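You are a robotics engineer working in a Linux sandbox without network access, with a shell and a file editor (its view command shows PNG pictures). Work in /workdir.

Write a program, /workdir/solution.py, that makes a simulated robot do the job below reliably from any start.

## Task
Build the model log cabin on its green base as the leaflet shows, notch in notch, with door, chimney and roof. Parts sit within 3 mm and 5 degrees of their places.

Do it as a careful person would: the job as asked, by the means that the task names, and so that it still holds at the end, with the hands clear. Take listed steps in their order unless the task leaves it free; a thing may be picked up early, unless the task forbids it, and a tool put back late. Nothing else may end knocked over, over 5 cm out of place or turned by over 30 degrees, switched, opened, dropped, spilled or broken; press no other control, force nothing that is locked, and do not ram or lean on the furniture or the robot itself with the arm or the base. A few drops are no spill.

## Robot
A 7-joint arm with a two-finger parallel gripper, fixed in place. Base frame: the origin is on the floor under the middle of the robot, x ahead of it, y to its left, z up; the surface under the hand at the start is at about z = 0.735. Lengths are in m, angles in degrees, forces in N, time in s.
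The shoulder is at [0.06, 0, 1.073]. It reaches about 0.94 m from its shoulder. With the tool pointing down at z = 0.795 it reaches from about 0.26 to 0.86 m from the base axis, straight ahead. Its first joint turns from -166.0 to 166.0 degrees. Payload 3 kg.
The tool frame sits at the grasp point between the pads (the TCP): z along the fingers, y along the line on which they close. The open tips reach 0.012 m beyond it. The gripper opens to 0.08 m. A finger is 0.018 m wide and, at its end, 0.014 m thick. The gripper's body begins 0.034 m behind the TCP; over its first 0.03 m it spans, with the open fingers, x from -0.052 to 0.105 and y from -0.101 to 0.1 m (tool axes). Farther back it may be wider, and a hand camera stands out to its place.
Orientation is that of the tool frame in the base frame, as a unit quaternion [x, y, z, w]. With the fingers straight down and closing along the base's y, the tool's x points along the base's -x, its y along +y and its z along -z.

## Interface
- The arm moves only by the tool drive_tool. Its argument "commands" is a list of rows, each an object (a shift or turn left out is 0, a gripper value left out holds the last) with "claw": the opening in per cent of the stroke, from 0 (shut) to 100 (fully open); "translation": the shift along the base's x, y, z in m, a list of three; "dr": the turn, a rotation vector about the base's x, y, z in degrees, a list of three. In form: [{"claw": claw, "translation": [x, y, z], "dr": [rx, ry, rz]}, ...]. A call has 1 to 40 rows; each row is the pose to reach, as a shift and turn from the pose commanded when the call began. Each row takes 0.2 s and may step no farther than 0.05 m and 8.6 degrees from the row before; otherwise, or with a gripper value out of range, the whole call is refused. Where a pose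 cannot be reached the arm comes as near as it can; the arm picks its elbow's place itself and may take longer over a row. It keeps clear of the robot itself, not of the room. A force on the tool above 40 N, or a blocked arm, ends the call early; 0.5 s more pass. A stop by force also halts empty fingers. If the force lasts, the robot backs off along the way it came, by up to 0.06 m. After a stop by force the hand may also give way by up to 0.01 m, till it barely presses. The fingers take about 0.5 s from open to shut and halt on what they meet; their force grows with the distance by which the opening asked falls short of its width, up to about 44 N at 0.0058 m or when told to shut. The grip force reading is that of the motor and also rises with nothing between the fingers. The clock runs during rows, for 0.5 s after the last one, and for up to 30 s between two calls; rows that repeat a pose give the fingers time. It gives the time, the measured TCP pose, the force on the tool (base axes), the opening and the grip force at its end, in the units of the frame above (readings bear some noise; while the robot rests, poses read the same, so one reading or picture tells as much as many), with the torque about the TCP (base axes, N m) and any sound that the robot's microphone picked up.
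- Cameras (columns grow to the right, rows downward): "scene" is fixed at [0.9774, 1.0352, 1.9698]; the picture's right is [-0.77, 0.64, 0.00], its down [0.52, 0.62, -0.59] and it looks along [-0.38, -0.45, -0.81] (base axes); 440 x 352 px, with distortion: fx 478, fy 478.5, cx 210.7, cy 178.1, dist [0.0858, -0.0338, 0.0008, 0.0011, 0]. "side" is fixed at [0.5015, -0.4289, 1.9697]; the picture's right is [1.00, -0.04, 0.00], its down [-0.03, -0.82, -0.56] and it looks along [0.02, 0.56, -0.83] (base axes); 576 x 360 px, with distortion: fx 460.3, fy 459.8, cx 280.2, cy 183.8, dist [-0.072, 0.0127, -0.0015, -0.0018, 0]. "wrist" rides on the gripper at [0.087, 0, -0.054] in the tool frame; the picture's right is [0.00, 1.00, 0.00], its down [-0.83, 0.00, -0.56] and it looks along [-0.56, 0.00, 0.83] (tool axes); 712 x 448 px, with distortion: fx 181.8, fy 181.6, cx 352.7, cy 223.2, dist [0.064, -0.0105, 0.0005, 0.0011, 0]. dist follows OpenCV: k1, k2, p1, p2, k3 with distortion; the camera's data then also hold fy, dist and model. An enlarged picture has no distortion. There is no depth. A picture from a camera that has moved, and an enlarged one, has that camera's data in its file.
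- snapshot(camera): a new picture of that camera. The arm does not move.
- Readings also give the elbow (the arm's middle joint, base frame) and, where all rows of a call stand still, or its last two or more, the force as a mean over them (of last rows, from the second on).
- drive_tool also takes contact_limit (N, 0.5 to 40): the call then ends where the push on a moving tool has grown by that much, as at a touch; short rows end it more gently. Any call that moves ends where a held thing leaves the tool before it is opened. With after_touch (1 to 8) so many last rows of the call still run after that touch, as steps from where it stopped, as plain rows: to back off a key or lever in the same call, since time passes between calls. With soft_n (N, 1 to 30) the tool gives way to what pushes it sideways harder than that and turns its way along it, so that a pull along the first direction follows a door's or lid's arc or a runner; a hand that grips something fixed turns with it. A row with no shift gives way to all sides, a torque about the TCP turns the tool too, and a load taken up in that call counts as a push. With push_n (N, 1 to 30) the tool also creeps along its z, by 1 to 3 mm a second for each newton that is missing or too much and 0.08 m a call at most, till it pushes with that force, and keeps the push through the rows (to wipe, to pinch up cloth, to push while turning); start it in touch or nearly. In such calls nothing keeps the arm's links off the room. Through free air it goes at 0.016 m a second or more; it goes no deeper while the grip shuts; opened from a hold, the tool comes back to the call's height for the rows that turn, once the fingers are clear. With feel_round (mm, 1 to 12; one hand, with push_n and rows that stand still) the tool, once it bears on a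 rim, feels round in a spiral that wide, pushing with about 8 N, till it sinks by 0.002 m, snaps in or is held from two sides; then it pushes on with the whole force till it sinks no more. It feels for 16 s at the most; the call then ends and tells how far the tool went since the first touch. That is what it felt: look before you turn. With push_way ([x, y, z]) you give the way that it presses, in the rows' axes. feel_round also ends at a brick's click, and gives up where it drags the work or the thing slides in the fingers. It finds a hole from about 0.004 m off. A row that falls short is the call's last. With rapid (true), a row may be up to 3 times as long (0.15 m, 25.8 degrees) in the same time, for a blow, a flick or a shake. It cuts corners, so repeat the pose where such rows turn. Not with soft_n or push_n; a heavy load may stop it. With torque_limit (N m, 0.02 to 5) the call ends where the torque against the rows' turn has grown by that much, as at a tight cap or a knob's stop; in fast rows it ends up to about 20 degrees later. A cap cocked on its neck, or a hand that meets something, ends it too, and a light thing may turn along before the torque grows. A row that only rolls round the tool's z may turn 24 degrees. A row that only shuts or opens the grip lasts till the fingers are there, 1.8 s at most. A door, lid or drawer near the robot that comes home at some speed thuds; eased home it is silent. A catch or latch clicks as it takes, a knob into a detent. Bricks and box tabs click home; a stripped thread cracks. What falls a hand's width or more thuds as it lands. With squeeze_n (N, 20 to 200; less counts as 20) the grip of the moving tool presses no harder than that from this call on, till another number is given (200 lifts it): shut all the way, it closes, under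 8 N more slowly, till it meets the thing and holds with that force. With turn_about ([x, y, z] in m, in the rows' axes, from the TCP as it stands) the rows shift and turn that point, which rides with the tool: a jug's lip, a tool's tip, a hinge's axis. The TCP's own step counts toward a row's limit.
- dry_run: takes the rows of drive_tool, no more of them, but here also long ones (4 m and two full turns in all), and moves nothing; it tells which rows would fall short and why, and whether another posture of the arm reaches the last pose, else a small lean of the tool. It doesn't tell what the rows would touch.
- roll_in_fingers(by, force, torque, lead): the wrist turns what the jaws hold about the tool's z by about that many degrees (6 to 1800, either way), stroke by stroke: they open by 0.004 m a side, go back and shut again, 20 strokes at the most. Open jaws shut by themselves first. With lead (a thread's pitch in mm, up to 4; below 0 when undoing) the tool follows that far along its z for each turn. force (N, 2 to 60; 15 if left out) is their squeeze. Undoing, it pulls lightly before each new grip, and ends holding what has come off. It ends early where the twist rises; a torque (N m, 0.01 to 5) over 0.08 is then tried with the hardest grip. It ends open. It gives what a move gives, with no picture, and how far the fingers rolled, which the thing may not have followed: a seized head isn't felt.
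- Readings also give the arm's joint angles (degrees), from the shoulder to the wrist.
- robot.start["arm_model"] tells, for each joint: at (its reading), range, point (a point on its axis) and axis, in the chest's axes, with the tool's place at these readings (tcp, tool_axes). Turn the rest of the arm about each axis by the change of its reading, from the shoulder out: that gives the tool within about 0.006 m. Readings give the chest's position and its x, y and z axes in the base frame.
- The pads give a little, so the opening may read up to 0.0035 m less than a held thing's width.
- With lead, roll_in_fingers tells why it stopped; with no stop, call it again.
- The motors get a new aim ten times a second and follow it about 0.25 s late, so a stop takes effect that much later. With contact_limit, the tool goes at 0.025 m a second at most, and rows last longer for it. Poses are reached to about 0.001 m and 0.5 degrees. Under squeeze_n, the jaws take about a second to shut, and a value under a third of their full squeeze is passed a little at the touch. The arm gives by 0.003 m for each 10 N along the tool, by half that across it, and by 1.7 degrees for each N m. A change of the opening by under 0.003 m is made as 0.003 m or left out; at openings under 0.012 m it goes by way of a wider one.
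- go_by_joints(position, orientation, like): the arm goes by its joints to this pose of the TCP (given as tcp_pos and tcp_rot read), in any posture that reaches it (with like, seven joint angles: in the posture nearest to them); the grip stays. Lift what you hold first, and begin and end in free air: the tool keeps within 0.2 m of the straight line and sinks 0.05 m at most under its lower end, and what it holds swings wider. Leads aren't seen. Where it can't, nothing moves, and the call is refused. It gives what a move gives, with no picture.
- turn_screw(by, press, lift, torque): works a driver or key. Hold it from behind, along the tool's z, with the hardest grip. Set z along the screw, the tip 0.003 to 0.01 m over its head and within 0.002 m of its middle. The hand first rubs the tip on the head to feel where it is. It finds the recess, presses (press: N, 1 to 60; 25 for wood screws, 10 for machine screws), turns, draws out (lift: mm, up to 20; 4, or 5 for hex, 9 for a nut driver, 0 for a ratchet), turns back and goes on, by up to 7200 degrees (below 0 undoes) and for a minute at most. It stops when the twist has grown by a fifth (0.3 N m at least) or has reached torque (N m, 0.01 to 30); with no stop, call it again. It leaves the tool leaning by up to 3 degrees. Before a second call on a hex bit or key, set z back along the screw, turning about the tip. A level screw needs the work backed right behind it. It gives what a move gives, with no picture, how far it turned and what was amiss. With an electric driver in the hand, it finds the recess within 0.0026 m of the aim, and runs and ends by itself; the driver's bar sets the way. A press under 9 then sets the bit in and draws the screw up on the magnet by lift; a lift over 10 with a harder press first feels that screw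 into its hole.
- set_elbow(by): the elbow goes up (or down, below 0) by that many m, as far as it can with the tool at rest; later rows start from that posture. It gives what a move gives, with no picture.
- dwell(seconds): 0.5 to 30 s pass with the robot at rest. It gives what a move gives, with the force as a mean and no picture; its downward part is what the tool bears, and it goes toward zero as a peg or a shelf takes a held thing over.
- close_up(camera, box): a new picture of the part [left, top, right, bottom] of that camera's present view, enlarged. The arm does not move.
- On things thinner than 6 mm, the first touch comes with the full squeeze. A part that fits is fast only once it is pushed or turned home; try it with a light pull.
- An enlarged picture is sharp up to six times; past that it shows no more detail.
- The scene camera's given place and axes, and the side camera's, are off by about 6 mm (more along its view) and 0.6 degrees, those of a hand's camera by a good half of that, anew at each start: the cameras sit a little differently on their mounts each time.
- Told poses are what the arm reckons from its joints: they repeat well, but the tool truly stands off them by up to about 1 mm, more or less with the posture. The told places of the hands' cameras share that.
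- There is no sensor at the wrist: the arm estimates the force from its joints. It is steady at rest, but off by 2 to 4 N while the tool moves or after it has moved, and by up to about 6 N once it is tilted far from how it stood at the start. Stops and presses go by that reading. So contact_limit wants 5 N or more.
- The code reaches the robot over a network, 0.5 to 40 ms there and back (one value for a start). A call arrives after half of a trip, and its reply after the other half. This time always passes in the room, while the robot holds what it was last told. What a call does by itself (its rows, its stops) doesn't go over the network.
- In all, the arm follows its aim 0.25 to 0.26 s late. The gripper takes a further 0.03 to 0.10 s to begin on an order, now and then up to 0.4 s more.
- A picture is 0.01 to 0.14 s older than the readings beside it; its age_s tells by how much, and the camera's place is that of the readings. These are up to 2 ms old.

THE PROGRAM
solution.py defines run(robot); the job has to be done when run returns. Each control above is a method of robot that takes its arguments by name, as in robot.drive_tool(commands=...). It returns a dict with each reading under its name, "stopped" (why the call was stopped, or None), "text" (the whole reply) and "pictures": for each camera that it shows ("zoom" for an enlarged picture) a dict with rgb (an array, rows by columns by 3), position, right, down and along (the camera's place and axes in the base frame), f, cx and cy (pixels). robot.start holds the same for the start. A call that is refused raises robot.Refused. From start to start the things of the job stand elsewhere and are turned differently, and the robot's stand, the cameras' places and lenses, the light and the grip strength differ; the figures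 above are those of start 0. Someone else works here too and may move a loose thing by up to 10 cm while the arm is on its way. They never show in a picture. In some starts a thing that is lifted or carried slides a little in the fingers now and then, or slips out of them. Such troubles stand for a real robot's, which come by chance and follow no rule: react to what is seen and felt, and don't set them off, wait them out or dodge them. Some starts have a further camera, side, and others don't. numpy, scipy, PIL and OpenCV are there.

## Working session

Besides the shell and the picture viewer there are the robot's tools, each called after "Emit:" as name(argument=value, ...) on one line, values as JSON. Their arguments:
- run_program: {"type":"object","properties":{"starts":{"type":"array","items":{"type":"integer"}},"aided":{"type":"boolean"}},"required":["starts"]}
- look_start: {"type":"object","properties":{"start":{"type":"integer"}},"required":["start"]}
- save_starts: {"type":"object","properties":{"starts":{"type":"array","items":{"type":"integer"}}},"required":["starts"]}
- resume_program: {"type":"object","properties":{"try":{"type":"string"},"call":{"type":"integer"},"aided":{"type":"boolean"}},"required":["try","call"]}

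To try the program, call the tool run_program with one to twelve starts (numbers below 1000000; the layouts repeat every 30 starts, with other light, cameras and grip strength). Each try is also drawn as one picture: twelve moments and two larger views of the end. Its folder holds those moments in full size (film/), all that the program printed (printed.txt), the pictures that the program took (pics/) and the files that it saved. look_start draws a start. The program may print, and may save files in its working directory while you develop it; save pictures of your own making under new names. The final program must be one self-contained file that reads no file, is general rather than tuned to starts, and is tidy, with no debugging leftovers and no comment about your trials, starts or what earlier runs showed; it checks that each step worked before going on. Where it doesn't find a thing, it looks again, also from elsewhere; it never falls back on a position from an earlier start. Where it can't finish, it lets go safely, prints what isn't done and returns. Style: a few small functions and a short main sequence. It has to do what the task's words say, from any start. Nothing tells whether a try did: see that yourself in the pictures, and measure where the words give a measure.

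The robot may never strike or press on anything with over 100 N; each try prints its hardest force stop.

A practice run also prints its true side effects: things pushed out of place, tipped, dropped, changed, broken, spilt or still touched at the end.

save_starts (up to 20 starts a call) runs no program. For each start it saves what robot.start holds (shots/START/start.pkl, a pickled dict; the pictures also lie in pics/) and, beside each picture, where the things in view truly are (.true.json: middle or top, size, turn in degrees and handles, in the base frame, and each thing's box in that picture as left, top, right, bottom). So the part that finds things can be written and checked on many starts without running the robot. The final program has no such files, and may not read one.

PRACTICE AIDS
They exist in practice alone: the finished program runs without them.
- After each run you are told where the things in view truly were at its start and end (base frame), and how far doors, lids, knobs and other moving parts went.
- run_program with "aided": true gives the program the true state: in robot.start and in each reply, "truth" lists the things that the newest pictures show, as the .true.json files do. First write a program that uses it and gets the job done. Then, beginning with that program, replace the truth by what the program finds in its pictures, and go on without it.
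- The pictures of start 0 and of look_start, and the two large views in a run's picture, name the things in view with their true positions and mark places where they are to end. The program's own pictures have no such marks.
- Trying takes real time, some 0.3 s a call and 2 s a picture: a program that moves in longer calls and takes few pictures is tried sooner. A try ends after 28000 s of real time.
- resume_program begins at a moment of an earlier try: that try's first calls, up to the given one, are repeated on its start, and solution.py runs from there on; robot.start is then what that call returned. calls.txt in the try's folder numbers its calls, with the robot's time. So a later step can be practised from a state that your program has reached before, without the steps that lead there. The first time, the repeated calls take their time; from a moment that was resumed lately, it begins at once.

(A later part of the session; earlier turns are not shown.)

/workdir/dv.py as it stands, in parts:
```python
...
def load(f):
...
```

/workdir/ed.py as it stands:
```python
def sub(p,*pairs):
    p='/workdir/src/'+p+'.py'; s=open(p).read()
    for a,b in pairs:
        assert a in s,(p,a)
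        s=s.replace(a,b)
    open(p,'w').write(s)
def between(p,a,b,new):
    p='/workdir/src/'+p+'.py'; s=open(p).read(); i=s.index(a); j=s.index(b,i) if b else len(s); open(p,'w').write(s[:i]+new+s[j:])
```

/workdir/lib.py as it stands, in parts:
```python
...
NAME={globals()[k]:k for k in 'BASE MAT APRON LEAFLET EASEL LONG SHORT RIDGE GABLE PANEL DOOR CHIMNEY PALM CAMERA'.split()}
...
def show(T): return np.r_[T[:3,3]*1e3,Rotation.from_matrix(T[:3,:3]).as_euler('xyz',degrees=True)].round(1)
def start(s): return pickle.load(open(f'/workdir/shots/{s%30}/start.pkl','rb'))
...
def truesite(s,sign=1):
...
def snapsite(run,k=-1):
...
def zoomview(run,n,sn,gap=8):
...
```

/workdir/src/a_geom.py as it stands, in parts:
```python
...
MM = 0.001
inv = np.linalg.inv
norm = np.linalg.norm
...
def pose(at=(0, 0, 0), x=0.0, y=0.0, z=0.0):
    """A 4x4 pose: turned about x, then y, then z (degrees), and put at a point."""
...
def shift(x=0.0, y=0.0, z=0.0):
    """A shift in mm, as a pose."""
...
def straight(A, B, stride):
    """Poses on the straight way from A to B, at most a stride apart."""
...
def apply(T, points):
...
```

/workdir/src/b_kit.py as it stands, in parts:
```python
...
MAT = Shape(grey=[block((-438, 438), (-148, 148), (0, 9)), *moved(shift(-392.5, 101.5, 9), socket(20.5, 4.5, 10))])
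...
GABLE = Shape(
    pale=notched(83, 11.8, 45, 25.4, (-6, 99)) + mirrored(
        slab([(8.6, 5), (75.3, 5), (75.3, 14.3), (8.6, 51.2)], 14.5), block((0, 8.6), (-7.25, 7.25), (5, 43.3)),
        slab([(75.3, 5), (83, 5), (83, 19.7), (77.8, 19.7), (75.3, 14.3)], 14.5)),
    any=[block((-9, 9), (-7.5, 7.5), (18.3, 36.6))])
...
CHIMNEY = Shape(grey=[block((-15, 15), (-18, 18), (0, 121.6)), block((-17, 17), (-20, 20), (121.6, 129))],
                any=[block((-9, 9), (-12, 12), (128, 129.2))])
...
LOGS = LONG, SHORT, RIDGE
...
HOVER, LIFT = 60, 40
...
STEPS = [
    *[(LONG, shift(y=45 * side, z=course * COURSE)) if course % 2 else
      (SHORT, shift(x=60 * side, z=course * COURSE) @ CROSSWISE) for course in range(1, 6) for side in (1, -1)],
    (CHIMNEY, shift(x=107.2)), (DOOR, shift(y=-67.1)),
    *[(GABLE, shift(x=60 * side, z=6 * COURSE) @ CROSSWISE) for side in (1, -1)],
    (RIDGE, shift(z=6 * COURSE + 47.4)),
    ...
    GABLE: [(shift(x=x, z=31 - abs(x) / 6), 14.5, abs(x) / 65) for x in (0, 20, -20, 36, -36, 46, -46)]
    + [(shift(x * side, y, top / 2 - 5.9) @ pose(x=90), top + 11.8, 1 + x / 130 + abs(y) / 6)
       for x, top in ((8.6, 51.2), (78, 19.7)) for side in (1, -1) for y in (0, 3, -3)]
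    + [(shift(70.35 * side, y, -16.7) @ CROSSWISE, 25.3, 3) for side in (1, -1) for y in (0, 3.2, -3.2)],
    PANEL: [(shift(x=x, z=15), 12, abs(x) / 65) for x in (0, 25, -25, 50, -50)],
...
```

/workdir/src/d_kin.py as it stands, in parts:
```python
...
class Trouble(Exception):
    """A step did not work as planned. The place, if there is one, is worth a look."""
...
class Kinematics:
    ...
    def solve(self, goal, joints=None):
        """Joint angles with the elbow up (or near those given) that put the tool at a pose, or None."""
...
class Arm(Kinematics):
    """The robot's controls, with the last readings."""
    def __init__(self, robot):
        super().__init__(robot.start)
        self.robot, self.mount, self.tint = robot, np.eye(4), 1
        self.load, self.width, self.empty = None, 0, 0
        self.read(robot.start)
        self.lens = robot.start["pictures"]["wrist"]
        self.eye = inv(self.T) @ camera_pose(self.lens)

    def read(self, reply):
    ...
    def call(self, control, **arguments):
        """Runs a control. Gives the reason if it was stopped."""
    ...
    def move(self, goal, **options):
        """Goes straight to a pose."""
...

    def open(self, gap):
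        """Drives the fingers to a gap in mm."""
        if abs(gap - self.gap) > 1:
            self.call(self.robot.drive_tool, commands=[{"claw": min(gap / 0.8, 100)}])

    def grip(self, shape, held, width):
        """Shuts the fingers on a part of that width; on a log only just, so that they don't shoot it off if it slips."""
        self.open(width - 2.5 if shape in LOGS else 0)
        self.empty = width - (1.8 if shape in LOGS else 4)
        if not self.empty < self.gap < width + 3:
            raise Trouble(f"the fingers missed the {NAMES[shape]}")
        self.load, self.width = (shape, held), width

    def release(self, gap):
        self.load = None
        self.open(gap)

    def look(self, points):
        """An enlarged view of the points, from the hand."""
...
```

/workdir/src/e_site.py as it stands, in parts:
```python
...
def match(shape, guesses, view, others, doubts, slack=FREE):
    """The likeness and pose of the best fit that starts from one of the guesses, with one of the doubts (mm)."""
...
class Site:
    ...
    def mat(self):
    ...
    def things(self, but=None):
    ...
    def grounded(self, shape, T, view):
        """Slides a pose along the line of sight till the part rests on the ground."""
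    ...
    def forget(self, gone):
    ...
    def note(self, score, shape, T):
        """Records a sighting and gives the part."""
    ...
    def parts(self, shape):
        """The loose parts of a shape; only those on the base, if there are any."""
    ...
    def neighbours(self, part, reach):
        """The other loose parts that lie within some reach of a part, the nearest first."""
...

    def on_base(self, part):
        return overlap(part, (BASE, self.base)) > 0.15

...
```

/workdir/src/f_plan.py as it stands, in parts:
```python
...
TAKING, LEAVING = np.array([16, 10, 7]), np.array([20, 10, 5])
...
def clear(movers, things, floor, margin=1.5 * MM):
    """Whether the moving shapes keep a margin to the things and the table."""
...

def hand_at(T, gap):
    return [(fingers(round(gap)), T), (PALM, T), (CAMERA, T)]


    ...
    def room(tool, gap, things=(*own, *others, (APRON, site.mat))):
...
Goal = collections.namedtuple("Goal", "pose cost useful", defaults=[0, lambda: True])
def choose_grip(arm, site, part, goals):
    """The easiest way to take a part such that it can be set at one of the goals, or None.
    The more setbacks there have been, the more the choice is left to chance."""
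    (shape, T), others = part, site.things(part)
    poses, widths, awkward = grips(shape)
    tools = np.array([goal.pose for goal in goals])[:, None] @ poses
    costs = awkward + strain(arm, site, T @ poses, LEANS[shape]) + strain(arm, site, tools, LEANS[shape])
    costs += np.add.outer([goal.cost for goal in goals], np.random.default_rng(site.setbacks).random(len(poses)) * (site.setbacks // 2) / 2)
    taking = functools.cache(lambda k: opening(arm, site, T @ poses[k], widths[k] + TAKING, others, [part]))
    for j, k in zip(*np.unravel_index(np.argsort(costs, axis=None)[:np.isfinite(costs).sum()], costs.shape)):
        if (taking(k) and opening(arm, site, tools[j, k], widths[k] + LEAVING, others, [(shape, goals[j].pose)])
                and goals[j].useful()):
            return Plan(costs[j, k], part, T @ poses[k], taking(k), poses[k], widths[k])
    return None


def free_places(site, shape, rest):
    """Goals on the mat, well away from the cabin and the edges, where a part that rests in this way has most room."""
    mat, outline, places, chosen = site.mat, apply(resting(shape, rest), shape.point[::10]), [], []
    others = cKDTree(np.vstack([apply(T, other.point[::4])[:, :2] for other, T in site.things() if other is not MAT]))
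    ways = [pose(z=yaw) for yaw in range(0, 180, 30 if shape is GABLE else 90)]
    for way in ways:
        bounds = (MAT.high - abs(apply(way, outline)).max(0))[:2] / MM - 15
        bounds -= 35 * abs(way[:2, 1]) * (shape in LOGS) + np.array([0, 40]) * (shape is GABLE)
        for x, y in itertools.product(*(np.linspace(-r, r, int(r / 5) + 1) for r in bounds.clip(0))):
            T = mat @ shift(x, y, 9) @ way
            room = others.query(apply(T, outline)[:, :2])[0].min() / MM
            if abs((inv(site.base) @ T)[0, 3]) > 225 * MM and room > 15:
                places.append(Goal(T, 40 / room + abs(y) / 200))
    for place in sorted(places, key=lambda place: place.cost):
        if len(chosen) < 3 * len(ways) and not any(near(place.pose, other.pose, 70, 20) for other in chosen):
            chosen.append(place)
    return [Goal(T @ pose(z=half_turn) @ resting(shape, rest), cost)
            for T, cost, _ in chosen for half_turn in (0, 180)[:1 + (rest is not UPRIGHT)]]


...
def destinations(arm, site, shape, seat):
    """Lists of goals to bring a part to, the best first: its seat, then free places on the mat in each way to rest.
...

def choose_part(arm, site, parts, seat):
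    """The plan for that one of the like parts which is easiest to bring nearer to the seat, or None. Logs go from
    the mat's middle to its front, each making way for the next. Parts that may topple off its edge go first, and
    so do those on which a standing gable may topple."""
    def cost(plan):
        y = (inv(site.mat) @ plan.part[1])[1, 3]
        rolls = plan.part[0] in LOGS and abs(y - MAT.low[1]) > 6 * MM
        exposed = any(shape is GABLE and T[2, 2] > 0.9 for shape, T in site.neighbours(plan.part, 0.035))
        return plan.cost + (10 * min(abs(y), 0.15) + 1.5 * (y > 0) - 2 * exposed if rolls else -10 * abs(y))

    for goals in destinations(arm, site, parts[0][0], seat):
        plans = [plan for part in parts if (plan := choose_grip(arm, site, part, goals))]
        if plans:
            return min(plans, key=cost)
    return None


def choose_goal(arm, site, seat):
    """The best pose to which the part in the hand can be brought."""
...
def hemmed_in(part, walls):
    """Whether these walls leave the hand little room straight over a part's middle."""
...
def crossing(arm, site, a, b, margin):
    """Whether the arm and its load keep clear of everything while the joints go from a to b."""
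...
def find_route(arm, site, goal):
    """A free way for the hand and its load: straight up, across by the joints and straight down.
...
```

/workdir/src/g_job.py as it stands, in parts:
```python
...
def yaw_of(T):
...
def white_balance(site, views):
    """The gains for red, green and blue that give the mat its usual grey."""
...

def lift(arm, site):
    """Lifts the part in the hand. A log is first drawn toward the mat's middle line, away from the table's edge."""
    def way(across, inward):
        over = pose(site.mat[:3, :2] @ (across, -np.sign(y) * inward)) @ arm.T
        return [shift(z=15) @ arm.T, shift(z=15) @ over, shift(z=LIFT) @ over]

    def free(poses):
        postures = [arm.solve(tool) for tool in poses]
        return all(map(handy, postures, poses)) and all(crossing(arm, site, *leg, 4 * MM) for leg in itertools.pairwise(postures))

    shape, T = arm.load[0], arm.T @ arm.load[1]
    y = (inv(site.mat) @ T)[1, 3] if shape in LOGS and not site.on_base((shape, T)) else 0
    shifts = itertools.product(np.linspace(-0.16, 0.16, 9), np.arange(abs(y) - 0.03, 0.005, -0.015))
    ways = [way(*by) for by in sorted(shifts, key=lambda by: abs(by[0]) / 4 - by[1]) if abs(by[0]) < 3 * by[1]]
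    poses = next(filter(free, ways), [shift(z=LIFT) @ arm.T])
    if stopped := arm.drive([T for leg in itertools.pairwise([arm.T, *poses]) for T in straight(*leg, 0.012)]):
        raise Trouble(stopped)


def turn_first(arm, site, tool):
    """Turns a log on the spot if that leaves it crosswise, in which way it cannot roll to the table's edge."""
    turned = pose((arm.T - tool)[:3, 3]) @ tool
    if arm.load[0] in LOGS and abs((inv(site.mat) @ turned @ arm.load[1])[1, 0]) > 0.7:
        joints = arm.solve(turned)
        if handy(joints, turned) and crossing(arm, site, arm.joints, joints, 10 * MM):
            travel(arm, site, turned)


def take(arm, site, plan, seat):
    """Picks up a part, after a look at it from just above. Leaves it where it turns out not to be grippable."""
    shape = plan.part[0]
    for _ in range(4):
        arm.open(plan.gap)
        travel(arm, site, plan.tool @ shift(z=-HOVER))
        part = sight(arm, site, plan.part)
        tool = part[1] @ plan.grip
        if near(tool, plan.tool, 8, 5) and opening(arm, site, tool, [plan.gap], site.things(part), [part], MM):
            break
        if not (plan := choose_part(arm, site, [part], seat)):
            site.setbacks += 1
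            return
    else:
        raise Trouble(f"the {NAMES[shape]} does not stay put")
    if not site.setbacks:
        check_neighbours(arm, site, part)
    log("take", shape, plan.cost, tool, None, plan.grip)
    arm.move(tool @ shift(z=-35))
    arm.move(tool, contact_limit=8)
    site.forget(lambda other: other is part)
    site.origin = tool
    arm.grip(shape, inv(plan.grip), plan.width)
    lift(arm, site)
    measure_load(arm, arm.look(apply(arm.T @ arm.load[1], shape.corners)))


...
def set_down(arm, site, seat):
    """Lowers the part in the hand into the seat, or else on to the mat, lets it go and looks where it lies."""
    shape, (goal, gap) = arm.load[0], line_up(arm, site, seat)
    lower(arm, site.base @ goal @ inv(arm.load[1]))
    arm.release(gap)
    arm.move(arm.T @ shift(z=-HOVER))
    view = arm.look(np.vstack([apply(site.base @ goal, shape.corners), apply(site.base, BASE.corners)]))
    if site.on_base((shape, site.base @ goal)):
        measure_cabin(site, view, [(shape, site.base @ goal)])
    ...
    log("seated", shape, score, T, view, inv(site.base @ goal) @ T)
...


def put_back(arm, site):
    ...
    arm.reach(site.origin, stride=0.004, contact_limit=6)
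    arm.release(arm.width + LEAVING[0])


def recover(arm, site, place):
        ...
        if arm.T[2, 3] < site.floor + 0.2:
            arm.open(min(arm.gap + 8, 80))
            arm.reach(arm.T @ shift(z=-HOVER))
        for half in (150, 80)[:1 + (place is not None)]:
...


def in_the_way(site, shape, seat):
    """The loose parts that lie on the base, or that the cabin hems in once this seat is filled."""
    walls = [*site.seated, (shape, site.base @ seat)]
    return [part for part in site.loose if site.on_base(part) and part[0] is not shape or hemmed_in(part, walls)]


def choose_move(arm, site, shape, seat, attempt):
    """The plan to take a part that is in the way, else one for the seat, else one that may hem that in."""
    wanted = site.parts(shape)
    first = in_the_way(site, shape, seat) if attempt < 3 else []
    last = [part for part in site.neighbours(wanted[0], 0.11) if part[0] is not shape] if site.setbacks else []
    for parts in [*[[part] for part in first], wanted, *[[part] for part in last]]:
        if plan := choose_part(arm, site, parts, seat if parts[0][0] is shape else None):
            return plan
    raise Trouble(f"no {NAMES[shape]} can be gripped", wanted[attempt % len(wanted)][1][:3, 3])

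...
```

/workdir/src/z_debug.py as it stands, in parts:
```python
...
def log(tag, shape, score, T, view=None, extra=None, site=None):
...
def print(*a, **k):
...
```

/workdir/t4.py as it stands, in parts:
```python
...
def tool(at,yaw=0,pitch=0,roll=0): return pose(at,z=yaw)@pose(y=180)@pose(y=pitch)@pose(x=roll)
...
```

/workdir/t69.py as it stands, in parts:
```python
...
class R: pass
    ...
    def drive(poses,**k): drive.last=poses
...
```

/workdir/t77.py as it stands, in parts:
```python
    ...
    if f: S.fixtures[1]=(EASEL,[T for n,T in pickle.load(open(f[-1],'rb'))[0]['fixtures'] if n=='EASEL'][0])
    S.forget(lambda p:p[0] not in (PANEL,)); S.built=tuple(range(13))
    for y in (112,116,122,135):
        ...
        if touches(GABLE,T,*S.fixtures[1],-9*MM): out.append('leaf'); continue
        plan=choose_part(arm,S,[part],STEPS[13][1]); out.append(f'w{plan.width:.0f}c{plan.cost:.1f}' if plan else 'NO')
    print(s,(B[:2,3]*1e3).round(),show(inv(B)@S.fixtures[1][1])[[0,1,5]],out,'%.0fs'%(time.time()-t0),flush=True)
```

```bash
cd /workdir && cp -r src old/src_050b && python - <<'EOF'
from ed import *
sub('d_kin',
("""        self.load, self.width, self.empty = None, 0, 0
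        self.read(robot.start)
""","""        self.read(robot.start)
        self.load, self.width, self.empty, self.wide = None, 0, 0, self.gap
"""),
('''    def open(self, gap):
        """Drives the fingers to a gap in mm."""
        if abs(gap - self.gap) > 1:
            self.call(self.robot.drive_tool, commands=[{"claw": min(gap / 0.8, 100)}])
''','''    def claw(self, gap):
        """Drives the fingers to a gap in mm."""
        if abs(gap - self.gap) > 1:
            self.call(self.robot.drive_tool, commands=[{"claw": min(gap / 0.8, 100)}])

    def open(self, gap):
        """Opens the fingers to a gap in mm, and so lets go of what they hold."""
        self.load, self.wide = None, gap
        self.claw(gap)
'''),
("self.open(width - 2.5 if shape in LOGS else 0)","self.claw(width - 2.5 if shape in LOGS else 0)"),
('''    def release(self, gap):
        self.load = None
        self.open(gap)

''',''))
sub('g_job',
("arm.release(gap)","arm.open(gap)"),("arm.release(arm.width + LEAVING[0])","arm.open(arm.wide)"),
("            arm.open(min(arm.gap + 8, 80))\n","            arm.open(arm.wide)\n"),
("arm.move(tool, contact_limit=8)","arm.move(tool, contact_limit=10)"))
between('g_job','def lift(arm, site):','def turn_first','''def lift(arm, site):
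    """Lifts the part in the hand. One that could roll or topple off the mat is first drawn low over it
    toward its middle line."""
    def way(across, inward):
        over = pose(site.mat[:3, :2] @ (across, -np.sign(y) * inward)) @ arm.T
        return [shift(z=skim) @ arm.T, shift(z=skim) @ over, shift(z=LIFT) @ over]

    def free(poses):
        postures = [arm.solve(tool) for tool in poses]
        return all(map(handy, postures, poses)) and all(crossing(arm, site, *leg, 4 * MM) for leg in itertools.pairwise(postures))

    shape, T = arm.load[0], arm.T @ arm.load[1]
    middle, corners = np.split(apply(inv(site.mat) @ T, np.vstack([shape.middle, shape.corners])), [1])
    y = middle[0, 1] if shape in (*LOGS, GABLE) and not site.on_base((shape, T)) else 0
    skim = max(9, 16 - corners[:, 2].min() / MM)
    shifts = itertools.product(np.linspace(-0.16, 0.16, 9), np.arange(abs(y) - 0.03, 0.005, -0.015))
    ways = [way(*by) for by in sorted(shifts, key=lambda by: abs(by[0]) / 4 - by[1]) if abs(by[0]) < 3 * by[1]]
    poses = next(filter(free, ways), [shift(z=LIFT) @ arm.T])
    if stopped := arm.drive([T for leg in itertools.pairwise([arm.T, *poses]) for T in straight(*leg, 0.012)]):
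        raise Trouble(stopped)


''')
EOF
cat t29.py; cat t69.py; grep -n "release\|\.open(" exp_topple.py t*.py | head
```

```text
exec(open('lib.py').read())
class R: pass
for s in map(int,sys.argv[1:]):
    S=truesite(s); B=S.base; r=R(); r.start=start(s); arm=Arm(r); out=[]; T0=time.time()
    lean=lambda T: round(np.degrees(np.arccos(-T[2,2])))
    for shape,seat in STEPS:
        for part in in_the_way(S,shape,seat):
            try:
                plan=choose_part(arm,S,[part],None)
                if not plan: raise Trouble('no grip')
                S.forget(lambda p:p is plan.part); arm.load=part[0],inv(plan.grip); arm.width=plan.width
                goal=choose_goal(arm,S,None); S.note(1,part[0],goal); out.append(f'room {len(S.built)} {NAME[part[0]]} {show(inv(B)@part[1])[:2]}') if part[0] is not RIDGE else 0
            except Trouble as e: out.append(f'!!! room {len(S.built)} {e} {show(inv(B)@part[1])}'); pickle.dump((B,[(NAME[a],b) for a,b in S.fixtures],[(NAME[a],b) for a,b in S.loose],S.built),open('tmp/dbg.pkl','wb'))
        if not S.parts(shape): S.built+=(len(S.built),); continue
        for n in range(6):
            t0=time.time()
            plan=choose_part(arm,S,S.parts(shape),seat); e='no grip'
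            if not plan:
                bad=S.parts(shape)[0]; out.append(f'!!! {e} {show(inv(B)@bad[1])} r={norm((bad[1][:3,3]-arm.shoulder)[:2]):.3f}'); S.forget(lambda p:p is bad); break
            S.forget(lambda p:p is plan.part); arm.load=shape,inv(plan.grip); arm.gap=plan.width-.6; arm.width=plan.width
            try: goal=choose_goal(arm,S,seat)
            except Trouble as e: out.append(f'!!! {e}'); break
            direct=norm((goal-B@seat)[:3,3])<.02
            arm.T=shift(z=LIFT)@plan.tool; arm.joints=arm.solve(arm.T)
            try: up,c,_=find_route(arm,S,shift(z=25)@goal@plan.grip); route=''
            except Trouble as e: route='NO ROUTE'
            tilt=norm(turn(goal,min(twins(shape,B@seat),key=lambda T:norm(turn(T,goal)))))
            if not direct or route or plan.width==17.3 or plan.cost>3.5 or tilt>8: out.append(f"{NAME[shape]} {show(inv(B)@plan.part[1])} lean {lean(plan.tool)} {lean(goal@plan.grip)} w{plan.width} c{plan.cost:.1f} t{tilt:.0f} {'' if direct else 'via mat'} {route} {time.time()-t0:.0f}s")
            if direct: break
            S.note(1,shape,S.grounded(shape,goal,type('V',(),{'T':shift(z=9999)@goal})))
        S.built+=(len(S.built),)
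    print(f'== {s} {time.time()-T0:.0f}s',*out,sep='\n  ',flush=True)
# the lift way for every log of some layouts
exec(open('lib.py').read())
class R: pass
for s in map(int,sys.argv[1:]):
    S=truesite(s); B=S.base; r=R(); r.start=start(s); arm=Arm(r); out=[]
    def drive(poses,**k): drive.last=poses
    arm.drive=drive
    for shape,seat in STEPS[:10]:
        for part in in_the_way(S,shape,seat):
            plan=choose_part(arm,S,[part],None)
            if plan:
                S.forget(lambda p:p is plan.part); arm.load=part[0],inv(plan.grip); arm.width=plan.width
                goal=choose_goal(arm,S,None); S.note(1,part[0],goal); out.append(f'[{len(S.built)} {NAME[part[0]]}->{show(inv(B)@goal)[[0,1,5]].round().astype(int).tolist()}]')
        plan=choose_part(arm,S,S.parts(shape),seat); S.forget(lambda p:p is plan.part); arm.load=shape,inv(plan.grip); arm.gap=arm.width=plan.width; arm.T=plan.tool; arm.joints=arm.solve(arm.T)
        t0=time.time(); lift(arm,S); a,b=[show(inv(B)@T@arm.load[1])[:2].round().astype(int).tolist() for T in (arm.T,drive.last[-1])]
        if a[1]<-140 or a[1]>60 or time.time()-t0>3: out.append(f'{a}>{b}'+(f' {time.time()-t0:.0f}s' if time.time()-t0>2 else ''))
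        S.built+=(len(S.built),)
    print(s,*out,flush=True)
exp_topple.py:16:                arm.open(0)
t44.py:1:# review statistics: every built part in every after-release view
```

```bash
cd /workdir && python - <<'EOF'
from ed import *
between('g_job','def in_the_way(site, shape, seat):','def choose_move','''def in_the_way(site, shape, seat):
    """The loose parts that lie on the base, or that the cabin hems in once this seat is filled, be it where they lie
    or when they are drawn on to the mat. Those nearest to the mat's middle line come first."""
    def side(part):
        return (inv(site.mat) @ part[1])[1, 3]

    def drawn_in(part):
        return part[0], pose(site.mat[:3, 1] * max(0, -0.11 - side(part))) @ part[1]

    walls = [*site.seated, (shape, site.base @ seat)]
    return [part for part in sorted(site.loose, key=lambda part: abs(side(part)))
            if site.on_base(part) and part[0] is not shape or hemmed_in(drawn_in(part), walls)]


''')
sub('f_plan',("places.append(Goal(T, 40 / room + abs(y) / 200))","places.append(Goal(T, 40 / room + abs(y) / 200 + abs(way[0, 0]) * (shape in LOGS)))"),
('"""Goals on the mat, well away from the cabin and the edges, where a part that rests in this way has most room."""',
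 '"""Goals on the mat, well away from the cabin and the edges, where a part that rests in this way has most room.\n    Logs had best lie crosswise, so that they cannot roll off the front."""'))
sub('b_kit',("""    + [(shift(x * side, y, top / 2 - 5.9) @ pose(x=90), top + 11.8, 1 + x / 130 + abs(y) / 6)
       for x, top in ((8.6, 51.2), (78, 19.7)) for side in (1, -1) for y in (0, 3, -3)]
""","""    + [(shift(x * side, y, top / 2 - 5.9) @ pose(x=90 + y / 2), top + 11.8, 1 + x / 130 + abs(y) / 6)
       for x, top in ((8.6, 51.2), (78, 19.7)) for side in (1, -1) for y in (0, 3, -3, 5.5, -5.5, 8, -8)]
"""))
EOF
export OMP_NUM_THREADS=1 OPENBLAS_NUM_THREADS=1; (python t77.py 0 1 9 11 12 > tmp/a.txt &  python t77.py 13 14 16 20 21 > tmp/b.txt; wait); cat tmp/a.txt tmp/b.txt
```

```text
0 [531. 428.] [-74.4 157.4  -7.2] ['NO', 'NO', 'NO', 'NO'] 8s
1 [531. 358.] [-66.7 146.5   3.2] ['NO', 'NO', 'NO', 'NO'] 9s
9 [495. 464.] [ -1.1 144.2  -0.5] ['NO', 'NO', 'leaf', 'leaf'] 4s
11 [495. 464.] [ -1.4 147.4  -1.4] ['NO', 'NO', 'leaf', 'leaf'] 4s
12 [531. 499.] [ -5.2 165.3   2.6] ['NO', 'NO', 'NO', 'NO'] 8s
13 [460. 499.] [-76.3 173.3  11. ] ['w25c6.7', 'NO', 'NO', 'NO'] 13s
14 [531. 358.] [-71.7 125.8  -1.5] ['NO', 'NO', 'NO', 'NO'] 9s
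16 [678. -74.] [-90.9 152.6   5. ] ['NO', 'NO', 'NO', 'NO'] 10s
20 [531. 428.] [-25.2 136.5   4.9] ['NO', 'NO', 'NO', 'NO'] 8s
21 [531. 358.] [-85.7 167.4  -3.6] ['w32c6.4', 'w32c6.2', 'w32c5.7', 'NO'] 31s
```

```bash
cd /workdir && export OMP_NUM_THREADS=1 OPENBLAS_NUM_THREADS=1; python t78.py 116 0 16 12 | grep -v "60)" | grep -v "(25" | cut -c1-200
```

```text
0 [531.5 427.5 -45. ] gable at [791.7 331.4] r=803 leaflet [-74.4 157.4  -7.2]
   (32, -1, 0) {'floor': 12, 'MAT': 6, 'EASEL': 2}
   (32, -1, 15) {'floor': 32, 'MAT': 8, 'EASEL': 16, 'span': 8}
   (32, -1, 30) {'floor': 46, 'MAT': 3, 'EASEL': 3, 'span': 3, 'GABLE': 1}
   (32, -1, 45) {'floor': 50, 'EASEL': 3, 'GABLE': 3}
   (32, 1, 0) {'floor': 12, 'MAT': 6, 'span': 2}
   (32, 1, 15) {'floor': 32, 'MAT': 8, 'span': 24}
   (32, 1, 30) {'floor': 46, 'MAT': 2, 'span': 7, 'GABLE': 1}
   (32, 1, 45) {'floor': 50, 'GABLE': 3, 'span': 3}
   (63, -1, 0) {'floor': 18, 'EASEL': 1, 'span': 1}
   (63, -1, 15) {'floor': 52, 'EASEL': 4, 'span': 8}
   (63, -1, 30) {'floor': 56}
   (63, -1, 45) {'floor': 56}
   (63, 1, 0) {'floor': 18, 'EASEL': 1, 'span': 1}
   (63, 1, 15) {'floor': 52, 'EASEL': 4, 'span': 8}
   (63, 1, 30) {'floor': 56}
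   (63, 1, 45) {'floor': 56}
16 [678.  -73.5 -90. ] gable at [ 794.  -325.5] r=803 leaflet [-90.9 152.6   5. ]
   (32, -1, 0) {'floor': 12, 'MAT': 6, 'span': 2}
   (32, -1, 15) {'floor': 32, 'MAT': 8, 'EASEL': 8, 'span': 16}
   (32, -1, 30) {'floor': 46, 'MAT': 3, 'EASEL': 3, 'span': 3, 'GABLE': 1}
   (32, -1, 45) {'floor': 50, 'EASEL': 3, 'GABLE': 3}
   (32, 1, 0) {'floor': 12, 'MAT': 6, 'span': 2}
   (32, 1, 15) {'floor': 32, 'MAT': 8, 'span': 24}
   (32, 1, 30) {'floor': 46, 'MAT': 2, 'span': 7, 'GABLE': 1}
   (32, 1, 45) {'floor': 50, 'GABLE': 3, 'span': 3}
   (63, -1, 0) {'floor': 18, 'span': 2}
   (63, -1, 15) {'floor': 52, 'span': 12}
   (63, -1, 30) {'floor': 56}
   (63, -1, 45) {'floor': 56}
   (63, 1, 0) {'floor': 18, 'span': 2}
   (63, 1, 15) {'floor': 52, 'span': 12}
   (63, 1, 30) {'floor': 56}
   (63, 1, 45) {'floor': 56}
12 [531.5 498.5 -45. ] gable at [791.7 402.4] r=835 leaflet [ -5.2 165.3   2.6]
   (32, -1, 0) {'floor': 12, 'MAT': 6, 'EASEL': 2}
   (32, -1, 15) {'floor': 32, 'MAT': 8, 'EASEL': 24}
   (32, -1, 30) {'floor': 46, 'MAT': 3, 'EASEL': 6, 'GABLE': 1}
   (32, -1, 45) {'floor': 50, 'EASEL': 3, 'GABLE': 3}
   (32, 1, 0) {'floor': 12, 'MAT': 6, 'span': 2}
   (32, 1, 15) {'floor': 32, 'MAT': 8, 'span': 24}
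   (32, 1, 30) {'floor': 46, 'MAT': 2, 'span': 7, 'GABLE': 1}
   (32, 1, 45) {'floor': 50, 'GABLE': 3, 'span': 3}
   (63, -1, 0) {'floor': 18, 'span': 2}
   (63, -1, 15) {'floor': 52, 'EASEL': 4, 'span': 8}
   (63, -1, 30) {'floor': 56}
   (63, -1, 45) {'floor': 56}
   (63, 1, 0) {'floor': 18, 'span': 2}
   (63, 1, 15) {'floor': 52, 'EASEL': 4, 'span': 8}
   (63, 1, 30) {'floor': 56}
   (63, 1, 45) {'floor': 56}
```

```bash
cd /workdir && python - <<'EOF'
from ed import *
sub('b_kit',("""@ pose(x=90 + y / 2), top + 11.8, 1 + x / 130 + abs(y) / 6)
       for x, top in ((8.6, 51.2), (78, 19.7)) for side in (1, -1) for y in (0, 3, -3, 5.5, -5.5, 8, -8)]
""","""@ pose(x=90), top + 11.8, 1 + x / 130 + abs(y) / 6)
       for x, top in ((8.6, 51.2), (78, 19.7)) for side in (1, -1) for y in (0, 3, -3)]
"""))
EOF
export OMP_NUM_THREADS=1 OPENBLAS_NUM_THREADS=1; sed 's/range(13)/range(10)/; s/STEPS\[13\]\[1\]/None/' t77.py > t77b.py; (python t77b.py 0 1 9 11 12 > tmp/a.txt &  python t77b.py 13 14 16 20 21 > tmp/b.txt; wait); cat tmp/a.txt tmp/b.txt
```

```text
0 [531. 428.] [-74.4 157.4  -7.2] ['w25c6.3', 'w25c6.3', 'w25c6.3', 'NO'] 4s
1 [531. 358.] [-66.7 146.5   3.2] ['w25c6.2', 'w25c6.2', 'w25c6.2', 'w25c5.9'] 3s
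9 [495. 464.] [ -1.1 144.2  -0.5] ['w25c6.2', 'w25c6.2', 'leaf', 'leaf'] 2s
11 [495. 464.] [ -1.4 147.4  -1.4] ['w25c6.3', 'w25c6.3', 'leaf', 'leaf'] 1s
12 [531. 499.] [ -5.2 165.3   2.6] ['NO', 'NO', 'NO', 'NO'] 6s
13 [460. 499.] [-76.3 173.3  11. ] ['w32c5.4', 'w32c5.4', 'w32c5.4', 'w25c6.0'] 3s
14 [531. 358.] [-71.7 125.8  -1.5] ['w25c6.2', 'w25c6.2', 'w25c6.2', 'NO'] 4s
16 [678. -74.] [-90.9 152.6   5. ] ['w32c5.4', 'w25c6.3', 'w25c6.3', 'NO'] 4s
20 [531. 428.] [-25.2 136.5   4.9] ['w25c6.3', 'w25c6.3', 'w25c6.3', 'NO'] 4s
21 [531. 358.] [-85.7 167.4  -3.6] ['w32c5.4', 'w32c5.4', 'w32c5.4', 'w32c4.9'] 3s
```

```bash
cd /workdir && export OMP_NUM_THREADS=1 OPENBLAS_NUM_THREADS=1; sed 's/range(13)/range(12)/; s/STEPS\[13\]\[1\]/STEPS[12][1]/' t77.py > t77b.py; (python t77b.py 0 1 9 11 12 > tmp/a.txt &  python t77b.py 13 14 16 20 21 > tmp/b.txt; wait); cat tmp/a.txt tmp/b.txt; grep -n "Trying\|shows.* 0\.[01]" runs/050_start210/log.txt | head -24 | cut -c1-140; cat exp_topple.py mk.sh
```

```text
0 [531. 428.] [-74.4 157.4  -7.2] ['w25c6.3', 'w25c6.3', 'w25c6.3', 'NO'] 5s
1 [531. 358.] [-66.7 146.5   3.2] ['w25c6.2', 'w25c6.2', 'w25c6.2', 'w25c6.2'] 5s
9 [495. 464.] [ -1.1 144.2  -0.5] ['w25c6.2', 'w25c6.2', 'leaf', 'leaf'] 39s
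11 [495. 464.] [ -1.4 147.4  -1.4] ['w25c6.3', 'w25c6.3', 'leaf', 'leaf'] 35s
12 [531. 499.] [ -5.2 165.3   2.6] ['NO', 'NO', 'NO', 'NO'] 7s
13 [460. 499.] [-76.3 173.3  11. ] ['w32c5.4', 'w32c5.4', 'w32c5.4', 'w25c6.3'] 95s
14 [531. 358.] [-71.7 125.8  -1.5] ['w25c6.2', 'w25c6.2', 'w25c6.2', 'NO'] 6s
16 [678. -74.] [-90.9 152.6   5. ] ['w25c6.3', 'w25c6.3', 'w25c6.3', 'NO'] 6s
20 [531. 428.] [-25.2 136.5   4.9] ['w25c6.3', 'w25c6.3', 'w25c6.3', 'NO'] 5s
21 [531. 358.] [-85.7 167.4  -3.6] ['w25c6.4', 'w25c6.4', 'w25c6.4', 'w25c6.4'] 25s
33:c121 shows long log 0.42 [-228.7 -120.3   -5.7  -16.8    0.1   -0.1]  pic44
48:c144 Trying again: stopped in row 2: the force on the tool changed by as much as was asked; the commanded pose now lies on the row's line
50:c221 shows long log 0.1 [ 0.3 45.4 12.5 -0.  -0.  -0.1]  pic76
53:c224 Trying again: the gable is not where it was
65:c317 Trying again: the long log does not go down
71:c324 Trying again: the long log does not go down
74:c452 Trying again: no long log is in sight
87:c547 Trying again: the long log does not go down
95:c644 shows long log 0.57 [  0.5 -44.9  12.1   0.   -0.    0.1]  pic215
100:c646 Trying again: the long log does not go down
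102:c651 shows long log 0.56 [  0.5 -45.1  12.4   0.   -0.    0.1]  pic216
107:c653 Trying again: the long log does not go down
121:c756 Trying again: the long log does not go down
131:c771 Trying again: the long log does not go down
139:c913 shows long log 0.59 [  0.3 -45.1  12.5   0.    0.    0.1]  pic299
144:c915 Trying again: the long log does not go down
151:c922 Trying again: the long log does not go down
163:c987 Trying again: the long log does not go down
169:c994 Trying again: the long log does not go down


_work2 = work


def work(arm, site, shape, seat, attempt):
    rng = np.random.default_rng(_S.setdefault("seed", int(abs(site.base[0, 3] + site.base[1, 3]) * 1e5)))
    when, side = rng.choice([4, 8, 12]), rng.choice([1, -1])
    if len(site.built) == when and not _S.get("toppled") and not arm.load:
        _S["toppled"] = True
        gables = sorted(site.parts(GABLE), key=lambda p: (inv(site.base) @ p[1])[1, 3] * side)
        at = apply(inv(site.base), gables[0][1][:3, 3]) / MM
        for yaw in (90, -90):
            T = site.base @ shift(at[0] + 18, at[1] - side * 24, at[2] + 46) @ pose(y=180, z=yaw)
            if opening(arm, site, T, [2], site.things()):
                arm.open(0)
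                travel(arm, site, shift(z=50) @ T)
                arm.move(T)
                arm.reach(pose(site.base[:3, 1] * side * 0.016) @ T, stride=0.004)
                arm.reach(shift(z=80) @ arm.T)
                print("TOPPLED", when, side)
                break
    _work2(arm, site, shape, seat, attempt)
cat /workdir/src/*.py > /workdir/solution.py
```

```bash
cd /workdir && cat > t79.py <<'EOF'
exec(open('lib.py').read())
run='050_start210'
S,sn=snapsite(run,0)
Z=sorted(glob.glob(f'/workdir/runs/{run}/pics/*zoom.png'),key=lambda p:(len(p),p))
views=[zoomview(run,n,sn,80) for n in range(2,8)]
tint=white_balance(S,views); print(tint); sn['tint']=tint
L=pickle.load(open(f'/workdir/runs/{run}/log.pkl','rb'))
for tag,k,T,m,VT in L:
    if tag in('shows','seated') and m<230:
        v=zoomview(run,m,sn,30); print(tag,k,m,round(match(globals()[k],[T],v,(),(1,3))[0],2))
v=zoomview(run,76,sn,30); cv2.imwrite('tmp/f.png',v.rgb[:,:,::-1])
EOF
python t79.py
```

```text
[1.03215853 1.02841734 1.        ]
shows LONG 39 0.69
shows PANEL 39 0.6
seated LONG 42 0.69
shows LONG 44 0.56
shows LONG 47 0.62
seated LONG 47 0.71
shows SHORT 49 0.56
shows SHORT 49 0.64
shows LONG 76 0.35
shows LONG 76 0.44
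shows LONG 104 0.43
shows LONG 136 0.44
shows LONG 180 0.41
shows LONG 184 0.67
shows LONG 211 0.45
shows LONG 215 0.67
shows LONG 216 0.66
```

View /workdir/tmp/f.png

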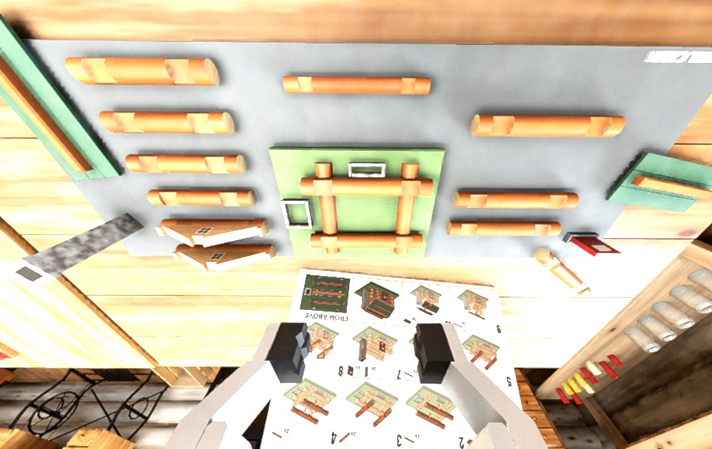

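```bash
cd /workdir && python - <<'EOF'
from ed import *
between('g_job','def in_the_way(site, shape, seat):','def choose_move','''def in_the_way(site, shape, seat):
    """The loose parts that lie on the base or behind the mat, or that the cabin hems in once this seat is filled,
    be it where they lie or when they are drawn on to the mat. Those nearest to the mat's middle line come first."""
    def drawn_in(part):
        return part[0], pose(site.mat[:3, 1] * max(0, -0.11 - site.aside(part))) @ part[1]

    walls = [*site.seated, (shape, site.base @ seat)]
    return [part for part in sorted(site.loose, key=lambda part: abs(site.aside(part))) if site.aside(part) > MAT.high[1]
            or site.on_base(part) and part[0] is not shape or hemmed_in(drawn_in(part), walls)]


''')
sub('e_site',('''    def on_base(self, part):''','''    def aside(self, part):
        """How far a part lies behind the mat's middle line."""
        return apply(inv(self.mat) @ part[1], part[0].middle)[1]

    def on_base(self, part):'''))
between('f_plan','def choose_part(arm, site, parts, seat):','    for goals in destinations(arm, site, parts[0][0], seat):','''def choose_part(arm, site, parts, seat):
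    """The plan for that one of the like parts which is easiest to bring nearer to the seat, or None. They go from
    the mat's middle outward, each making way for the next. But logs that may tip off its edge go first, and
    so do those on which a standing gable may topple."""
    def cost(plan):
        y = site.aside(plan.part)
        exposed = plan.part[0] in LOGS and any(map(wobbly, site.neighbours(plan.part, 0.035)))
        return plan.cost + 10 * min(abs(y), 0.15) + 1.5 * (y > 0) - 2 * exposed - 3 * (abs(y - MAT.low[1]) < 6 * MM)

''')
sub('f_plan',('''def hand_at(T, gap):''','''def wobbly(part):
    """Whether a part is a gable that stands on its round foot."""
    return part[0] is GABLE and part[1][2, 2] > 0.9


def hand_at(T, gap):'''))
sub('g_job',("""    middle, corners = np.split(apply(inv(site.mat) @ T, np.vstack([shape.middle, shape.corners])), [1])
    y = middle[0, 1] if shape in (*LOGS, GABLE) and not site.on_base((shape, T)) else 0
    skim = max(9, 16 - corners[:, 2].min() / MM)
""","""    y = site.aside((shape, T)) if shape in (*LOGS, GABLE) and not site.on_base((shape, T)) else 0
    skim = max(9, 16 - (apply(T, shape.corners)[:, 2].min() - site.floor) / MM)
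"""))
EOF
cat > t80.py <<'EOF'
# whole plan with lift ways and clearance to standing gables
exec(open('lib.py').read())
class R: pass
def gapto(S,plan):
    G=[p for p in S.loose if wobbly(p) and p is not plan.part]
    for m in (1.5,2,2.5,3,4,5,6):
        if not all(clear(hand_at(plan.tool@shift(z=-b),plan.gap),G,0,m*MM) for b in range(0,61,10)): return m
    return 9
for s in map(int,sys.argv[1:]):
    S=truesite(s); B=S.base; r=R(); r.start=start(s); arm=Arm(r); out=[]; T0=time.time()
    def drive(poses,**k): drive.last=poses
    arm.drive=drive; xy=lambda T: show(inv(B)@T)[:2].round().astype(int).tolist()
    for step,(shape,seat) in enumerate(STEPS):
        if shape is CHIMNEY: S.built+=(step,); continue
        for attempt in range(6):
            try: plan=choose_move(arm,S,shape,seat,attempt)
            except Trouble as e: out.append(f'!!! {step} {e}'); break
            sh=plan.part[0]; g=gapto(S,plan)
            S.forget(lambda p:p is plan.part); arm.load=sh,inv(plan.grip); arm.gap=arm.width=plan.width; arm.T=plan.tool; arm.joints=arm.solve(arm.T)
            lift(arm,S); a,b=xy(arm.T@arm.load[1]),xy(drive.last[-1]@arm.load[1]); arm.T=drive.last[-1]; arm.joints=arm.solve(arm.T)
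            try:
                goal=choose_goal(arm,S,seat if sh is shape else None); find_route(arm,S,shift(z=25)@goal@plan.grip)
            except Trouble as e: out.append(f'!!! {step} {e}'); break
            direct=sh is shape and norm((goal-B@seat)[:3,3])<.02
            if g<5: out.append(f'{step}:gap<{g}')
            if sh in (*LOGS,GABLE) and not -135<b[1]<35: out.append(f'{step}:{NAME[sh]}{a}>{b}')
            if direct: break
            out.append(f'[{step} {NAME[sh]} {a}->{xy(goal)} {round(yaw_of(inv(B)@goal))}]')
            S.note(1,sh,S.grounded(sh,goal,type('V',(),{'T':shift(z=9999)@goal})))
        S.built+=(step,)
    print(f'{s} {time.time()-T0:.0f}s',*out,flush=True)
EOF
export OMP_NUM_THREADS=1 OPENBLAS_NUM_THREADS=1; (timeout 560 python t80.py $(seq 0 14) > tmp/a.txt 2>&1 &  timeout 560 python t80.py $(seq 15 29) > tmp/b.txt 2>&1; wait); cat tmp/a.txt tmp/b.txt | sed 's/, /,/g'
```

```text
0 14s 0:LONG[-394,135]>[-394,116] 3:gap<2 [5 RIDGE [11,-160]->[-245,-89] 0] 5:LONG[-228,-170]>[-228,-139]
1 15s 3:LONG[-68,-226]>[-68,-199] [3 LONG [-68,-226]->[-364,-81] 90] 3:gap<2 [5 RIDGE [11,-160]->[382,-1] -90]
2 9s [2 RIDGE [31,-166]->[-235,-89] 180] 3:gap<3 4:LONG[-229,-169]>[-229,-139] 6:gap<2 9:LONG[-360,97]>[-360,86]
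3 8s 3:gap<2 6:RIDGE[-20,-183]>[-20,-183] [6 RIDGE [-20,-183]->[-308,-97] 90]
4 12s 0:LONG[-313,141]>[-313,116] [1 RIDGE [2,-236]->[-348,-65] -90] 3:gap<2
5 9s 0:LONG[-300,166]>[-300,146] [1 RIDGE [-31,-221]->[-358,-65] -90] 3:gap<2
6 9s 0:LONG[-281,144]>[-281,144] [3 RIDGE [-66,-174]->[-358,-65] -90] 3:gap<2
7 9s 0:LONG[-291,155]>[-291,131] 3:gap<2 [5 RIDGE [12,-160]->[-225,-69] 0]
8 9s 0:LONG[-339,178]>[-299,146] 3:gap<2 5:RIDGE[-34,-193]>[-34,-139] [5 RIDGE [-34,-193]->[-228,-44] 90] 5:LONG[-228,-170]>[-268,-154] 9:LONG[-228,80]>[-228,80]
9 12s 0:LONG[-282,171]>[-282,146] 3:gap<2 9:RIDGE[-40,-166]>[-40,-154] [9 RIDGE [-40,-166]->[-358,-97] -90]
10 10s 0:LONG[-396,151]>[-396,86] 2:gap<2.5 3:RIDGE[-37,-185]>[-37,-139] [3 RIDGE [-37,-185]->[-235,-69] 0] 6:gap<2.5
11 11s 0:LONG[-261,177]>[-261,146] 3:gap<2 14:RIDGE[-124,-221]>[-84,-184]
12 10s 1:RIDGE[23,-236]>[23,-139] [1 RIDGE [23,-236]->[-235,-69] 180] 2:gap<4
13 10s 3:gap<2 [5 RIDGE [12,-160]->[392,-1] -90] 9:LONG[-228,80]>[-228,80]
14 12s 0:LONG[-425,171]>[-425,171] [2 RIDGE [10,-183]->[-225,-69] 0] 2:SHORT[262,-197]>[262,-169]
15 12s 0:LONG[-237,119]>[-237,86] 1:LONG[-395,141]>[-315,56] 2:gap<2 [3 RIDGE [-17,-190]->[382,-1] -90]
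16 10s [1 RIDGE [-36,-221]->[-358,-76] 90] 3:gap<2
17 8s 2:gap<3 [5 RIDGE [12,-160]->[-358,-76] -90]
18 9s 0:LONG[-299,157]>[-299,116] 3:gap<2 [5 RIDGE [11,-160]->[-225,-79] 0]
19 12s 0:LONG[-250,176]>[-250,161] 3:gap<2 9:RIDGE[-52,-194]>[-92,-154] [9 RIDGE [-52,-194]->[-228,-97] -90]
20 10s [3 RIDGE [-32,-168]->[382,-1] -90] 3:gap<2
21 11s 0:LONG[-322,125]>[-322,86] 3:gap<2 [5 RIDGE [12,-161]->[-225,-139] 0] 5:LONG[-127,-236]>[-127,-169]
22 9s 0:LONG[-330,205]>[-330,116] 3:gap<2 [5 RIDGE [-27,-166]->[372,-22] 90]
23 10s 0:LONG[-247,121]>[-247,71] [2 RIDGE [-25,-221]->[-225,-69] 0] 3:gap<2
24 9s 0:LONG[-392,133]>[-392,133] 3:gap<2 [5 RIDGE [-18,-186]->[362,-1] -90]
25 8s 0:LONG[-273,162]>[-273,146] 1:LONG[-34,-226]>[-34,-199] 3:gap<2 [5 RIDGE [12,-160]->[-348,-65] -90] 7:SHORT[328,-180]>[328,-169]
26 8s [5 RIDGE [12,-160]->[-348,-65] -90]
27 8s 0:LONG[-243,117]>[-243,71] [2 RIDGE [4,-173]->[-368,-86] -90] 3:gap<2
28 10s [1 RIDGE [30,-241]->[-225,-69] 180] 3:gap<2
29 12s 0:LONG[-326,135]>[-326,86] 3:gap<2 [5 RIDGE [12,-160]->[-368,-86] -90]
```

```bash
cd /workdir && python - <<'EOF'
from ed import *
between('g_job','def in_the_way(site, shape, seat):','def choose_move','''def in_the_way(site, shape, seat):
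    """The loose parts that lie on the base or that the cabin hems in once this seat is filled, and gables that have
    toppled off the mat. Those nearest to the mat's middle line come first."""
    def hinders(part):
        drawn_in = part[0], pose(site.mat[:3, 1] * max(0, -0.11 - site.aside(part))) @ part[1]
        return (site.on_base(part) and part[0] is not shape or hemmed_in(drawn_in, walls)
                or part[0] is GABLE and site.aside(part) > MAT.high[1])

    walls = [*site.seated, (shape, site.base @ seat)]
    return sorted(filter(hinders, site.loose), key=lambda part: abs(site.aside(part)))


''')
sub('f_plan',("""    (shape, T), others = part, site.things(part)
    poses, widths""","""    (shape, T), others = part, site.things(part)
    others += [(GABLE, other[1] @ shift(y=y, z=3)) for other in site.loose for y in (-3.5, 3.5)
               if wobbly(other) and other is not part and not site.setbacks]
    poses, widths"""),
("""    The more setbacks there have been, the more the choice is left to chance.""","""    At first it keeps well off standing gables; the more setbacks there have been, the more it is left to chance."""))
EOF
sed -i 's/if g<5: out.append(f.{step}:gap<{g}.)/if g<9 or plan.cost>3: out.append(f"{step}:gap<{g} c{plan.cost:.1f} lean{np.degrees(np.arccos(-plan.tool[2,2])):.0f} x{plan.grip[0,3]*1e3:.0f}")/' t80.py
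export OMP_NUM_THREADS=1 OPENBLAS_NUM_THREADS=1; (timeout 560 python t80.py $(seq 0 14) > tmp/a.txt 2>&1 &  timeout 560 python t80.py $(seq 15 29) > tmp/b.txt 2>&1; wait); cat tmp/a.txt tmp/b.txt | sed 's/, /,/g; s/\[[0-9] RIDGE[^>]*>[^ ]* [-0-9]*\]//'
```

```text
0 15s  7:gap<6 c1.9 lean5 x-68 12:gap<6 c0.8 lean0 x-36
1 15s 3:LONG[-68,-226]>[-68,-199] [3 LONG [-68,-226]->[-364,-81] 90]  7:gap<6 c1.9 lean5 x-68 12:gap<6 c0.8 lean0 x-36
2 10s  4:LONG[-229,-169]>[-229,-139] 7:gap<6 c1.8 lean5 x-68 9:LONG[-360,97]>[-360,86] 12:gap<6 c0.8 lean0 x-36
3 9s 6:RIDGE[-20,-183]>[-20,-183]  7:gap<6 c1.9 lean5 x-68 12:gap<6 c0.8 lean0 x-36
4 13s  7:gap<6 c1.9 lean5 x-68 9:LONG[-313,141]>[-313,116] 12:gap<6 c0.8 lean0 x-36 16:gap<9 c3.2 lean35 x-46
5 9s  6:gap<5 c1.6 lean5 x68 9:LONG[-300,166]>[-300,146]
6 9s  5:LONG[-187,-226]>[-187,-154] 6:gap<5 c1.6 lean5 x-68
7 9s  7:gap<6 c1.9 lean5 x-68 9:LONG[-291,155]>[-291,131] 12:gap<6 c0.8 lean0 x-36
8 10s 5:RIDGE[-34,-193]>[-34,-139]  6:gap<5 c1.6 lean5 x-68 8:LONG[-228,80]>[-228,80] 9:LONG[-339,178]>[-299,146]
9 14s 7:gap<6 c1.8 lean5 x-68 9:RIDGE[-40,-166]>[-40,-154]  12:gap<6 c0.8 lean0 x-36
10 12s 3:RIDGE[-37,-185]>[-37,-139]  8:LONG[-237,-214]>[-237,-154] 9:gap<9 c3.4 lean12 x-83 9:LONG[-396,151]>[-396,86]
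11 13s 7:gap<6 c1.8 lean5 x-68 12:gap<6 c0.8 lean0 x-36 14:RIDGE[-124,-221]>[-84,-184]
12 11s 1:RIDGE[23,-236]>[23,-139]  2:gap<6 c1.1 lean5 x-20 12:gap<6 c0.8 lean0 x-36
13 12s  6:gap<5 c1.6 lean5 x-68 9:LONG[-228,80]>[-228,80]
14 14s  2:SHORT[262,-197]>[262,-169] 6:gap<9 c3.5 lean0 x66 9:gap<9 c3.3 lean30 x-22 9:LONG[-425,171]>[-425,171] 12:gap<6 c0.8 lean0 x-36
15 13s  3:gap<6 c1.9 lean5 x-68 9:LONG[-395,141]>[-395,131] 12:gap<6 c0.8 lean0 x-36
16 11s 1:gap<9 c3.2 lean0 x-79  7:gap<6 c1.9 lean5 x-68 12:gap<6 c0.8 lean0 x-36
17 8s 3:gap<6 c1.4 lean10 x20  12:gap<6 c0.8 lean0 x-36
18 8s  6:gap<5 c1.6 lean5 x-68
19 11s 6:gap<5 c1.6 lean5 x-68 9:RIDGE[-52,-194]>[-92,-154] 
20 11s  7:gap<6 c1.9 lean5 x-68 12:gap<6 c0.8 lean0 x-36
21 9s  7:gap<6 c1.9 lean5 x-68 12:gap<6 c0.8 lean0 x-36
22 10s  6:gap<5 c1.6 lean5 x68 9:LONG[-330,205]>[-330,116] 12:gap<6 c0.8 lean0 x-36
23 11s 1:gap<9 c3.8 lean0 x-50  6:gap<5 c1.6 lean5 x-68 9:gap<9 c3.5 lean0 x-81 9:LONG[-247,121]>[-287,86]
24 14s 5:gap<9 c3.6 lean5 x0  7:gap<6 c1.9 lean5 x-68 9:LONG[-392,133]>[-392,133] 12:gap<6 c0.8 lean0 x-36
25 10s 1:LONG[-34,-226]>[-34,-199]  6:gap<5 c1.6 lean5 x-68 7:SHORT[328,-180]>[328,-169] 9:LONG[-273,162]>[-233,41] 12:gap<6 c0.8 lean0 x-36
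26 9s 
27 9s  6:gap<5 c1.6 lean5 x68
28 12s 1:gap<9 c3.7 lean5 x-0  6:gap<5 c1.6 lean5 x68 12:gap<6 c0.8 lean0 x-36
29 18s  7:gap<6 c1.9 lean5 x-68 8:LONG[-326,135]>[-246,56] 9:gap<9 c3.0 lean30 x4
```

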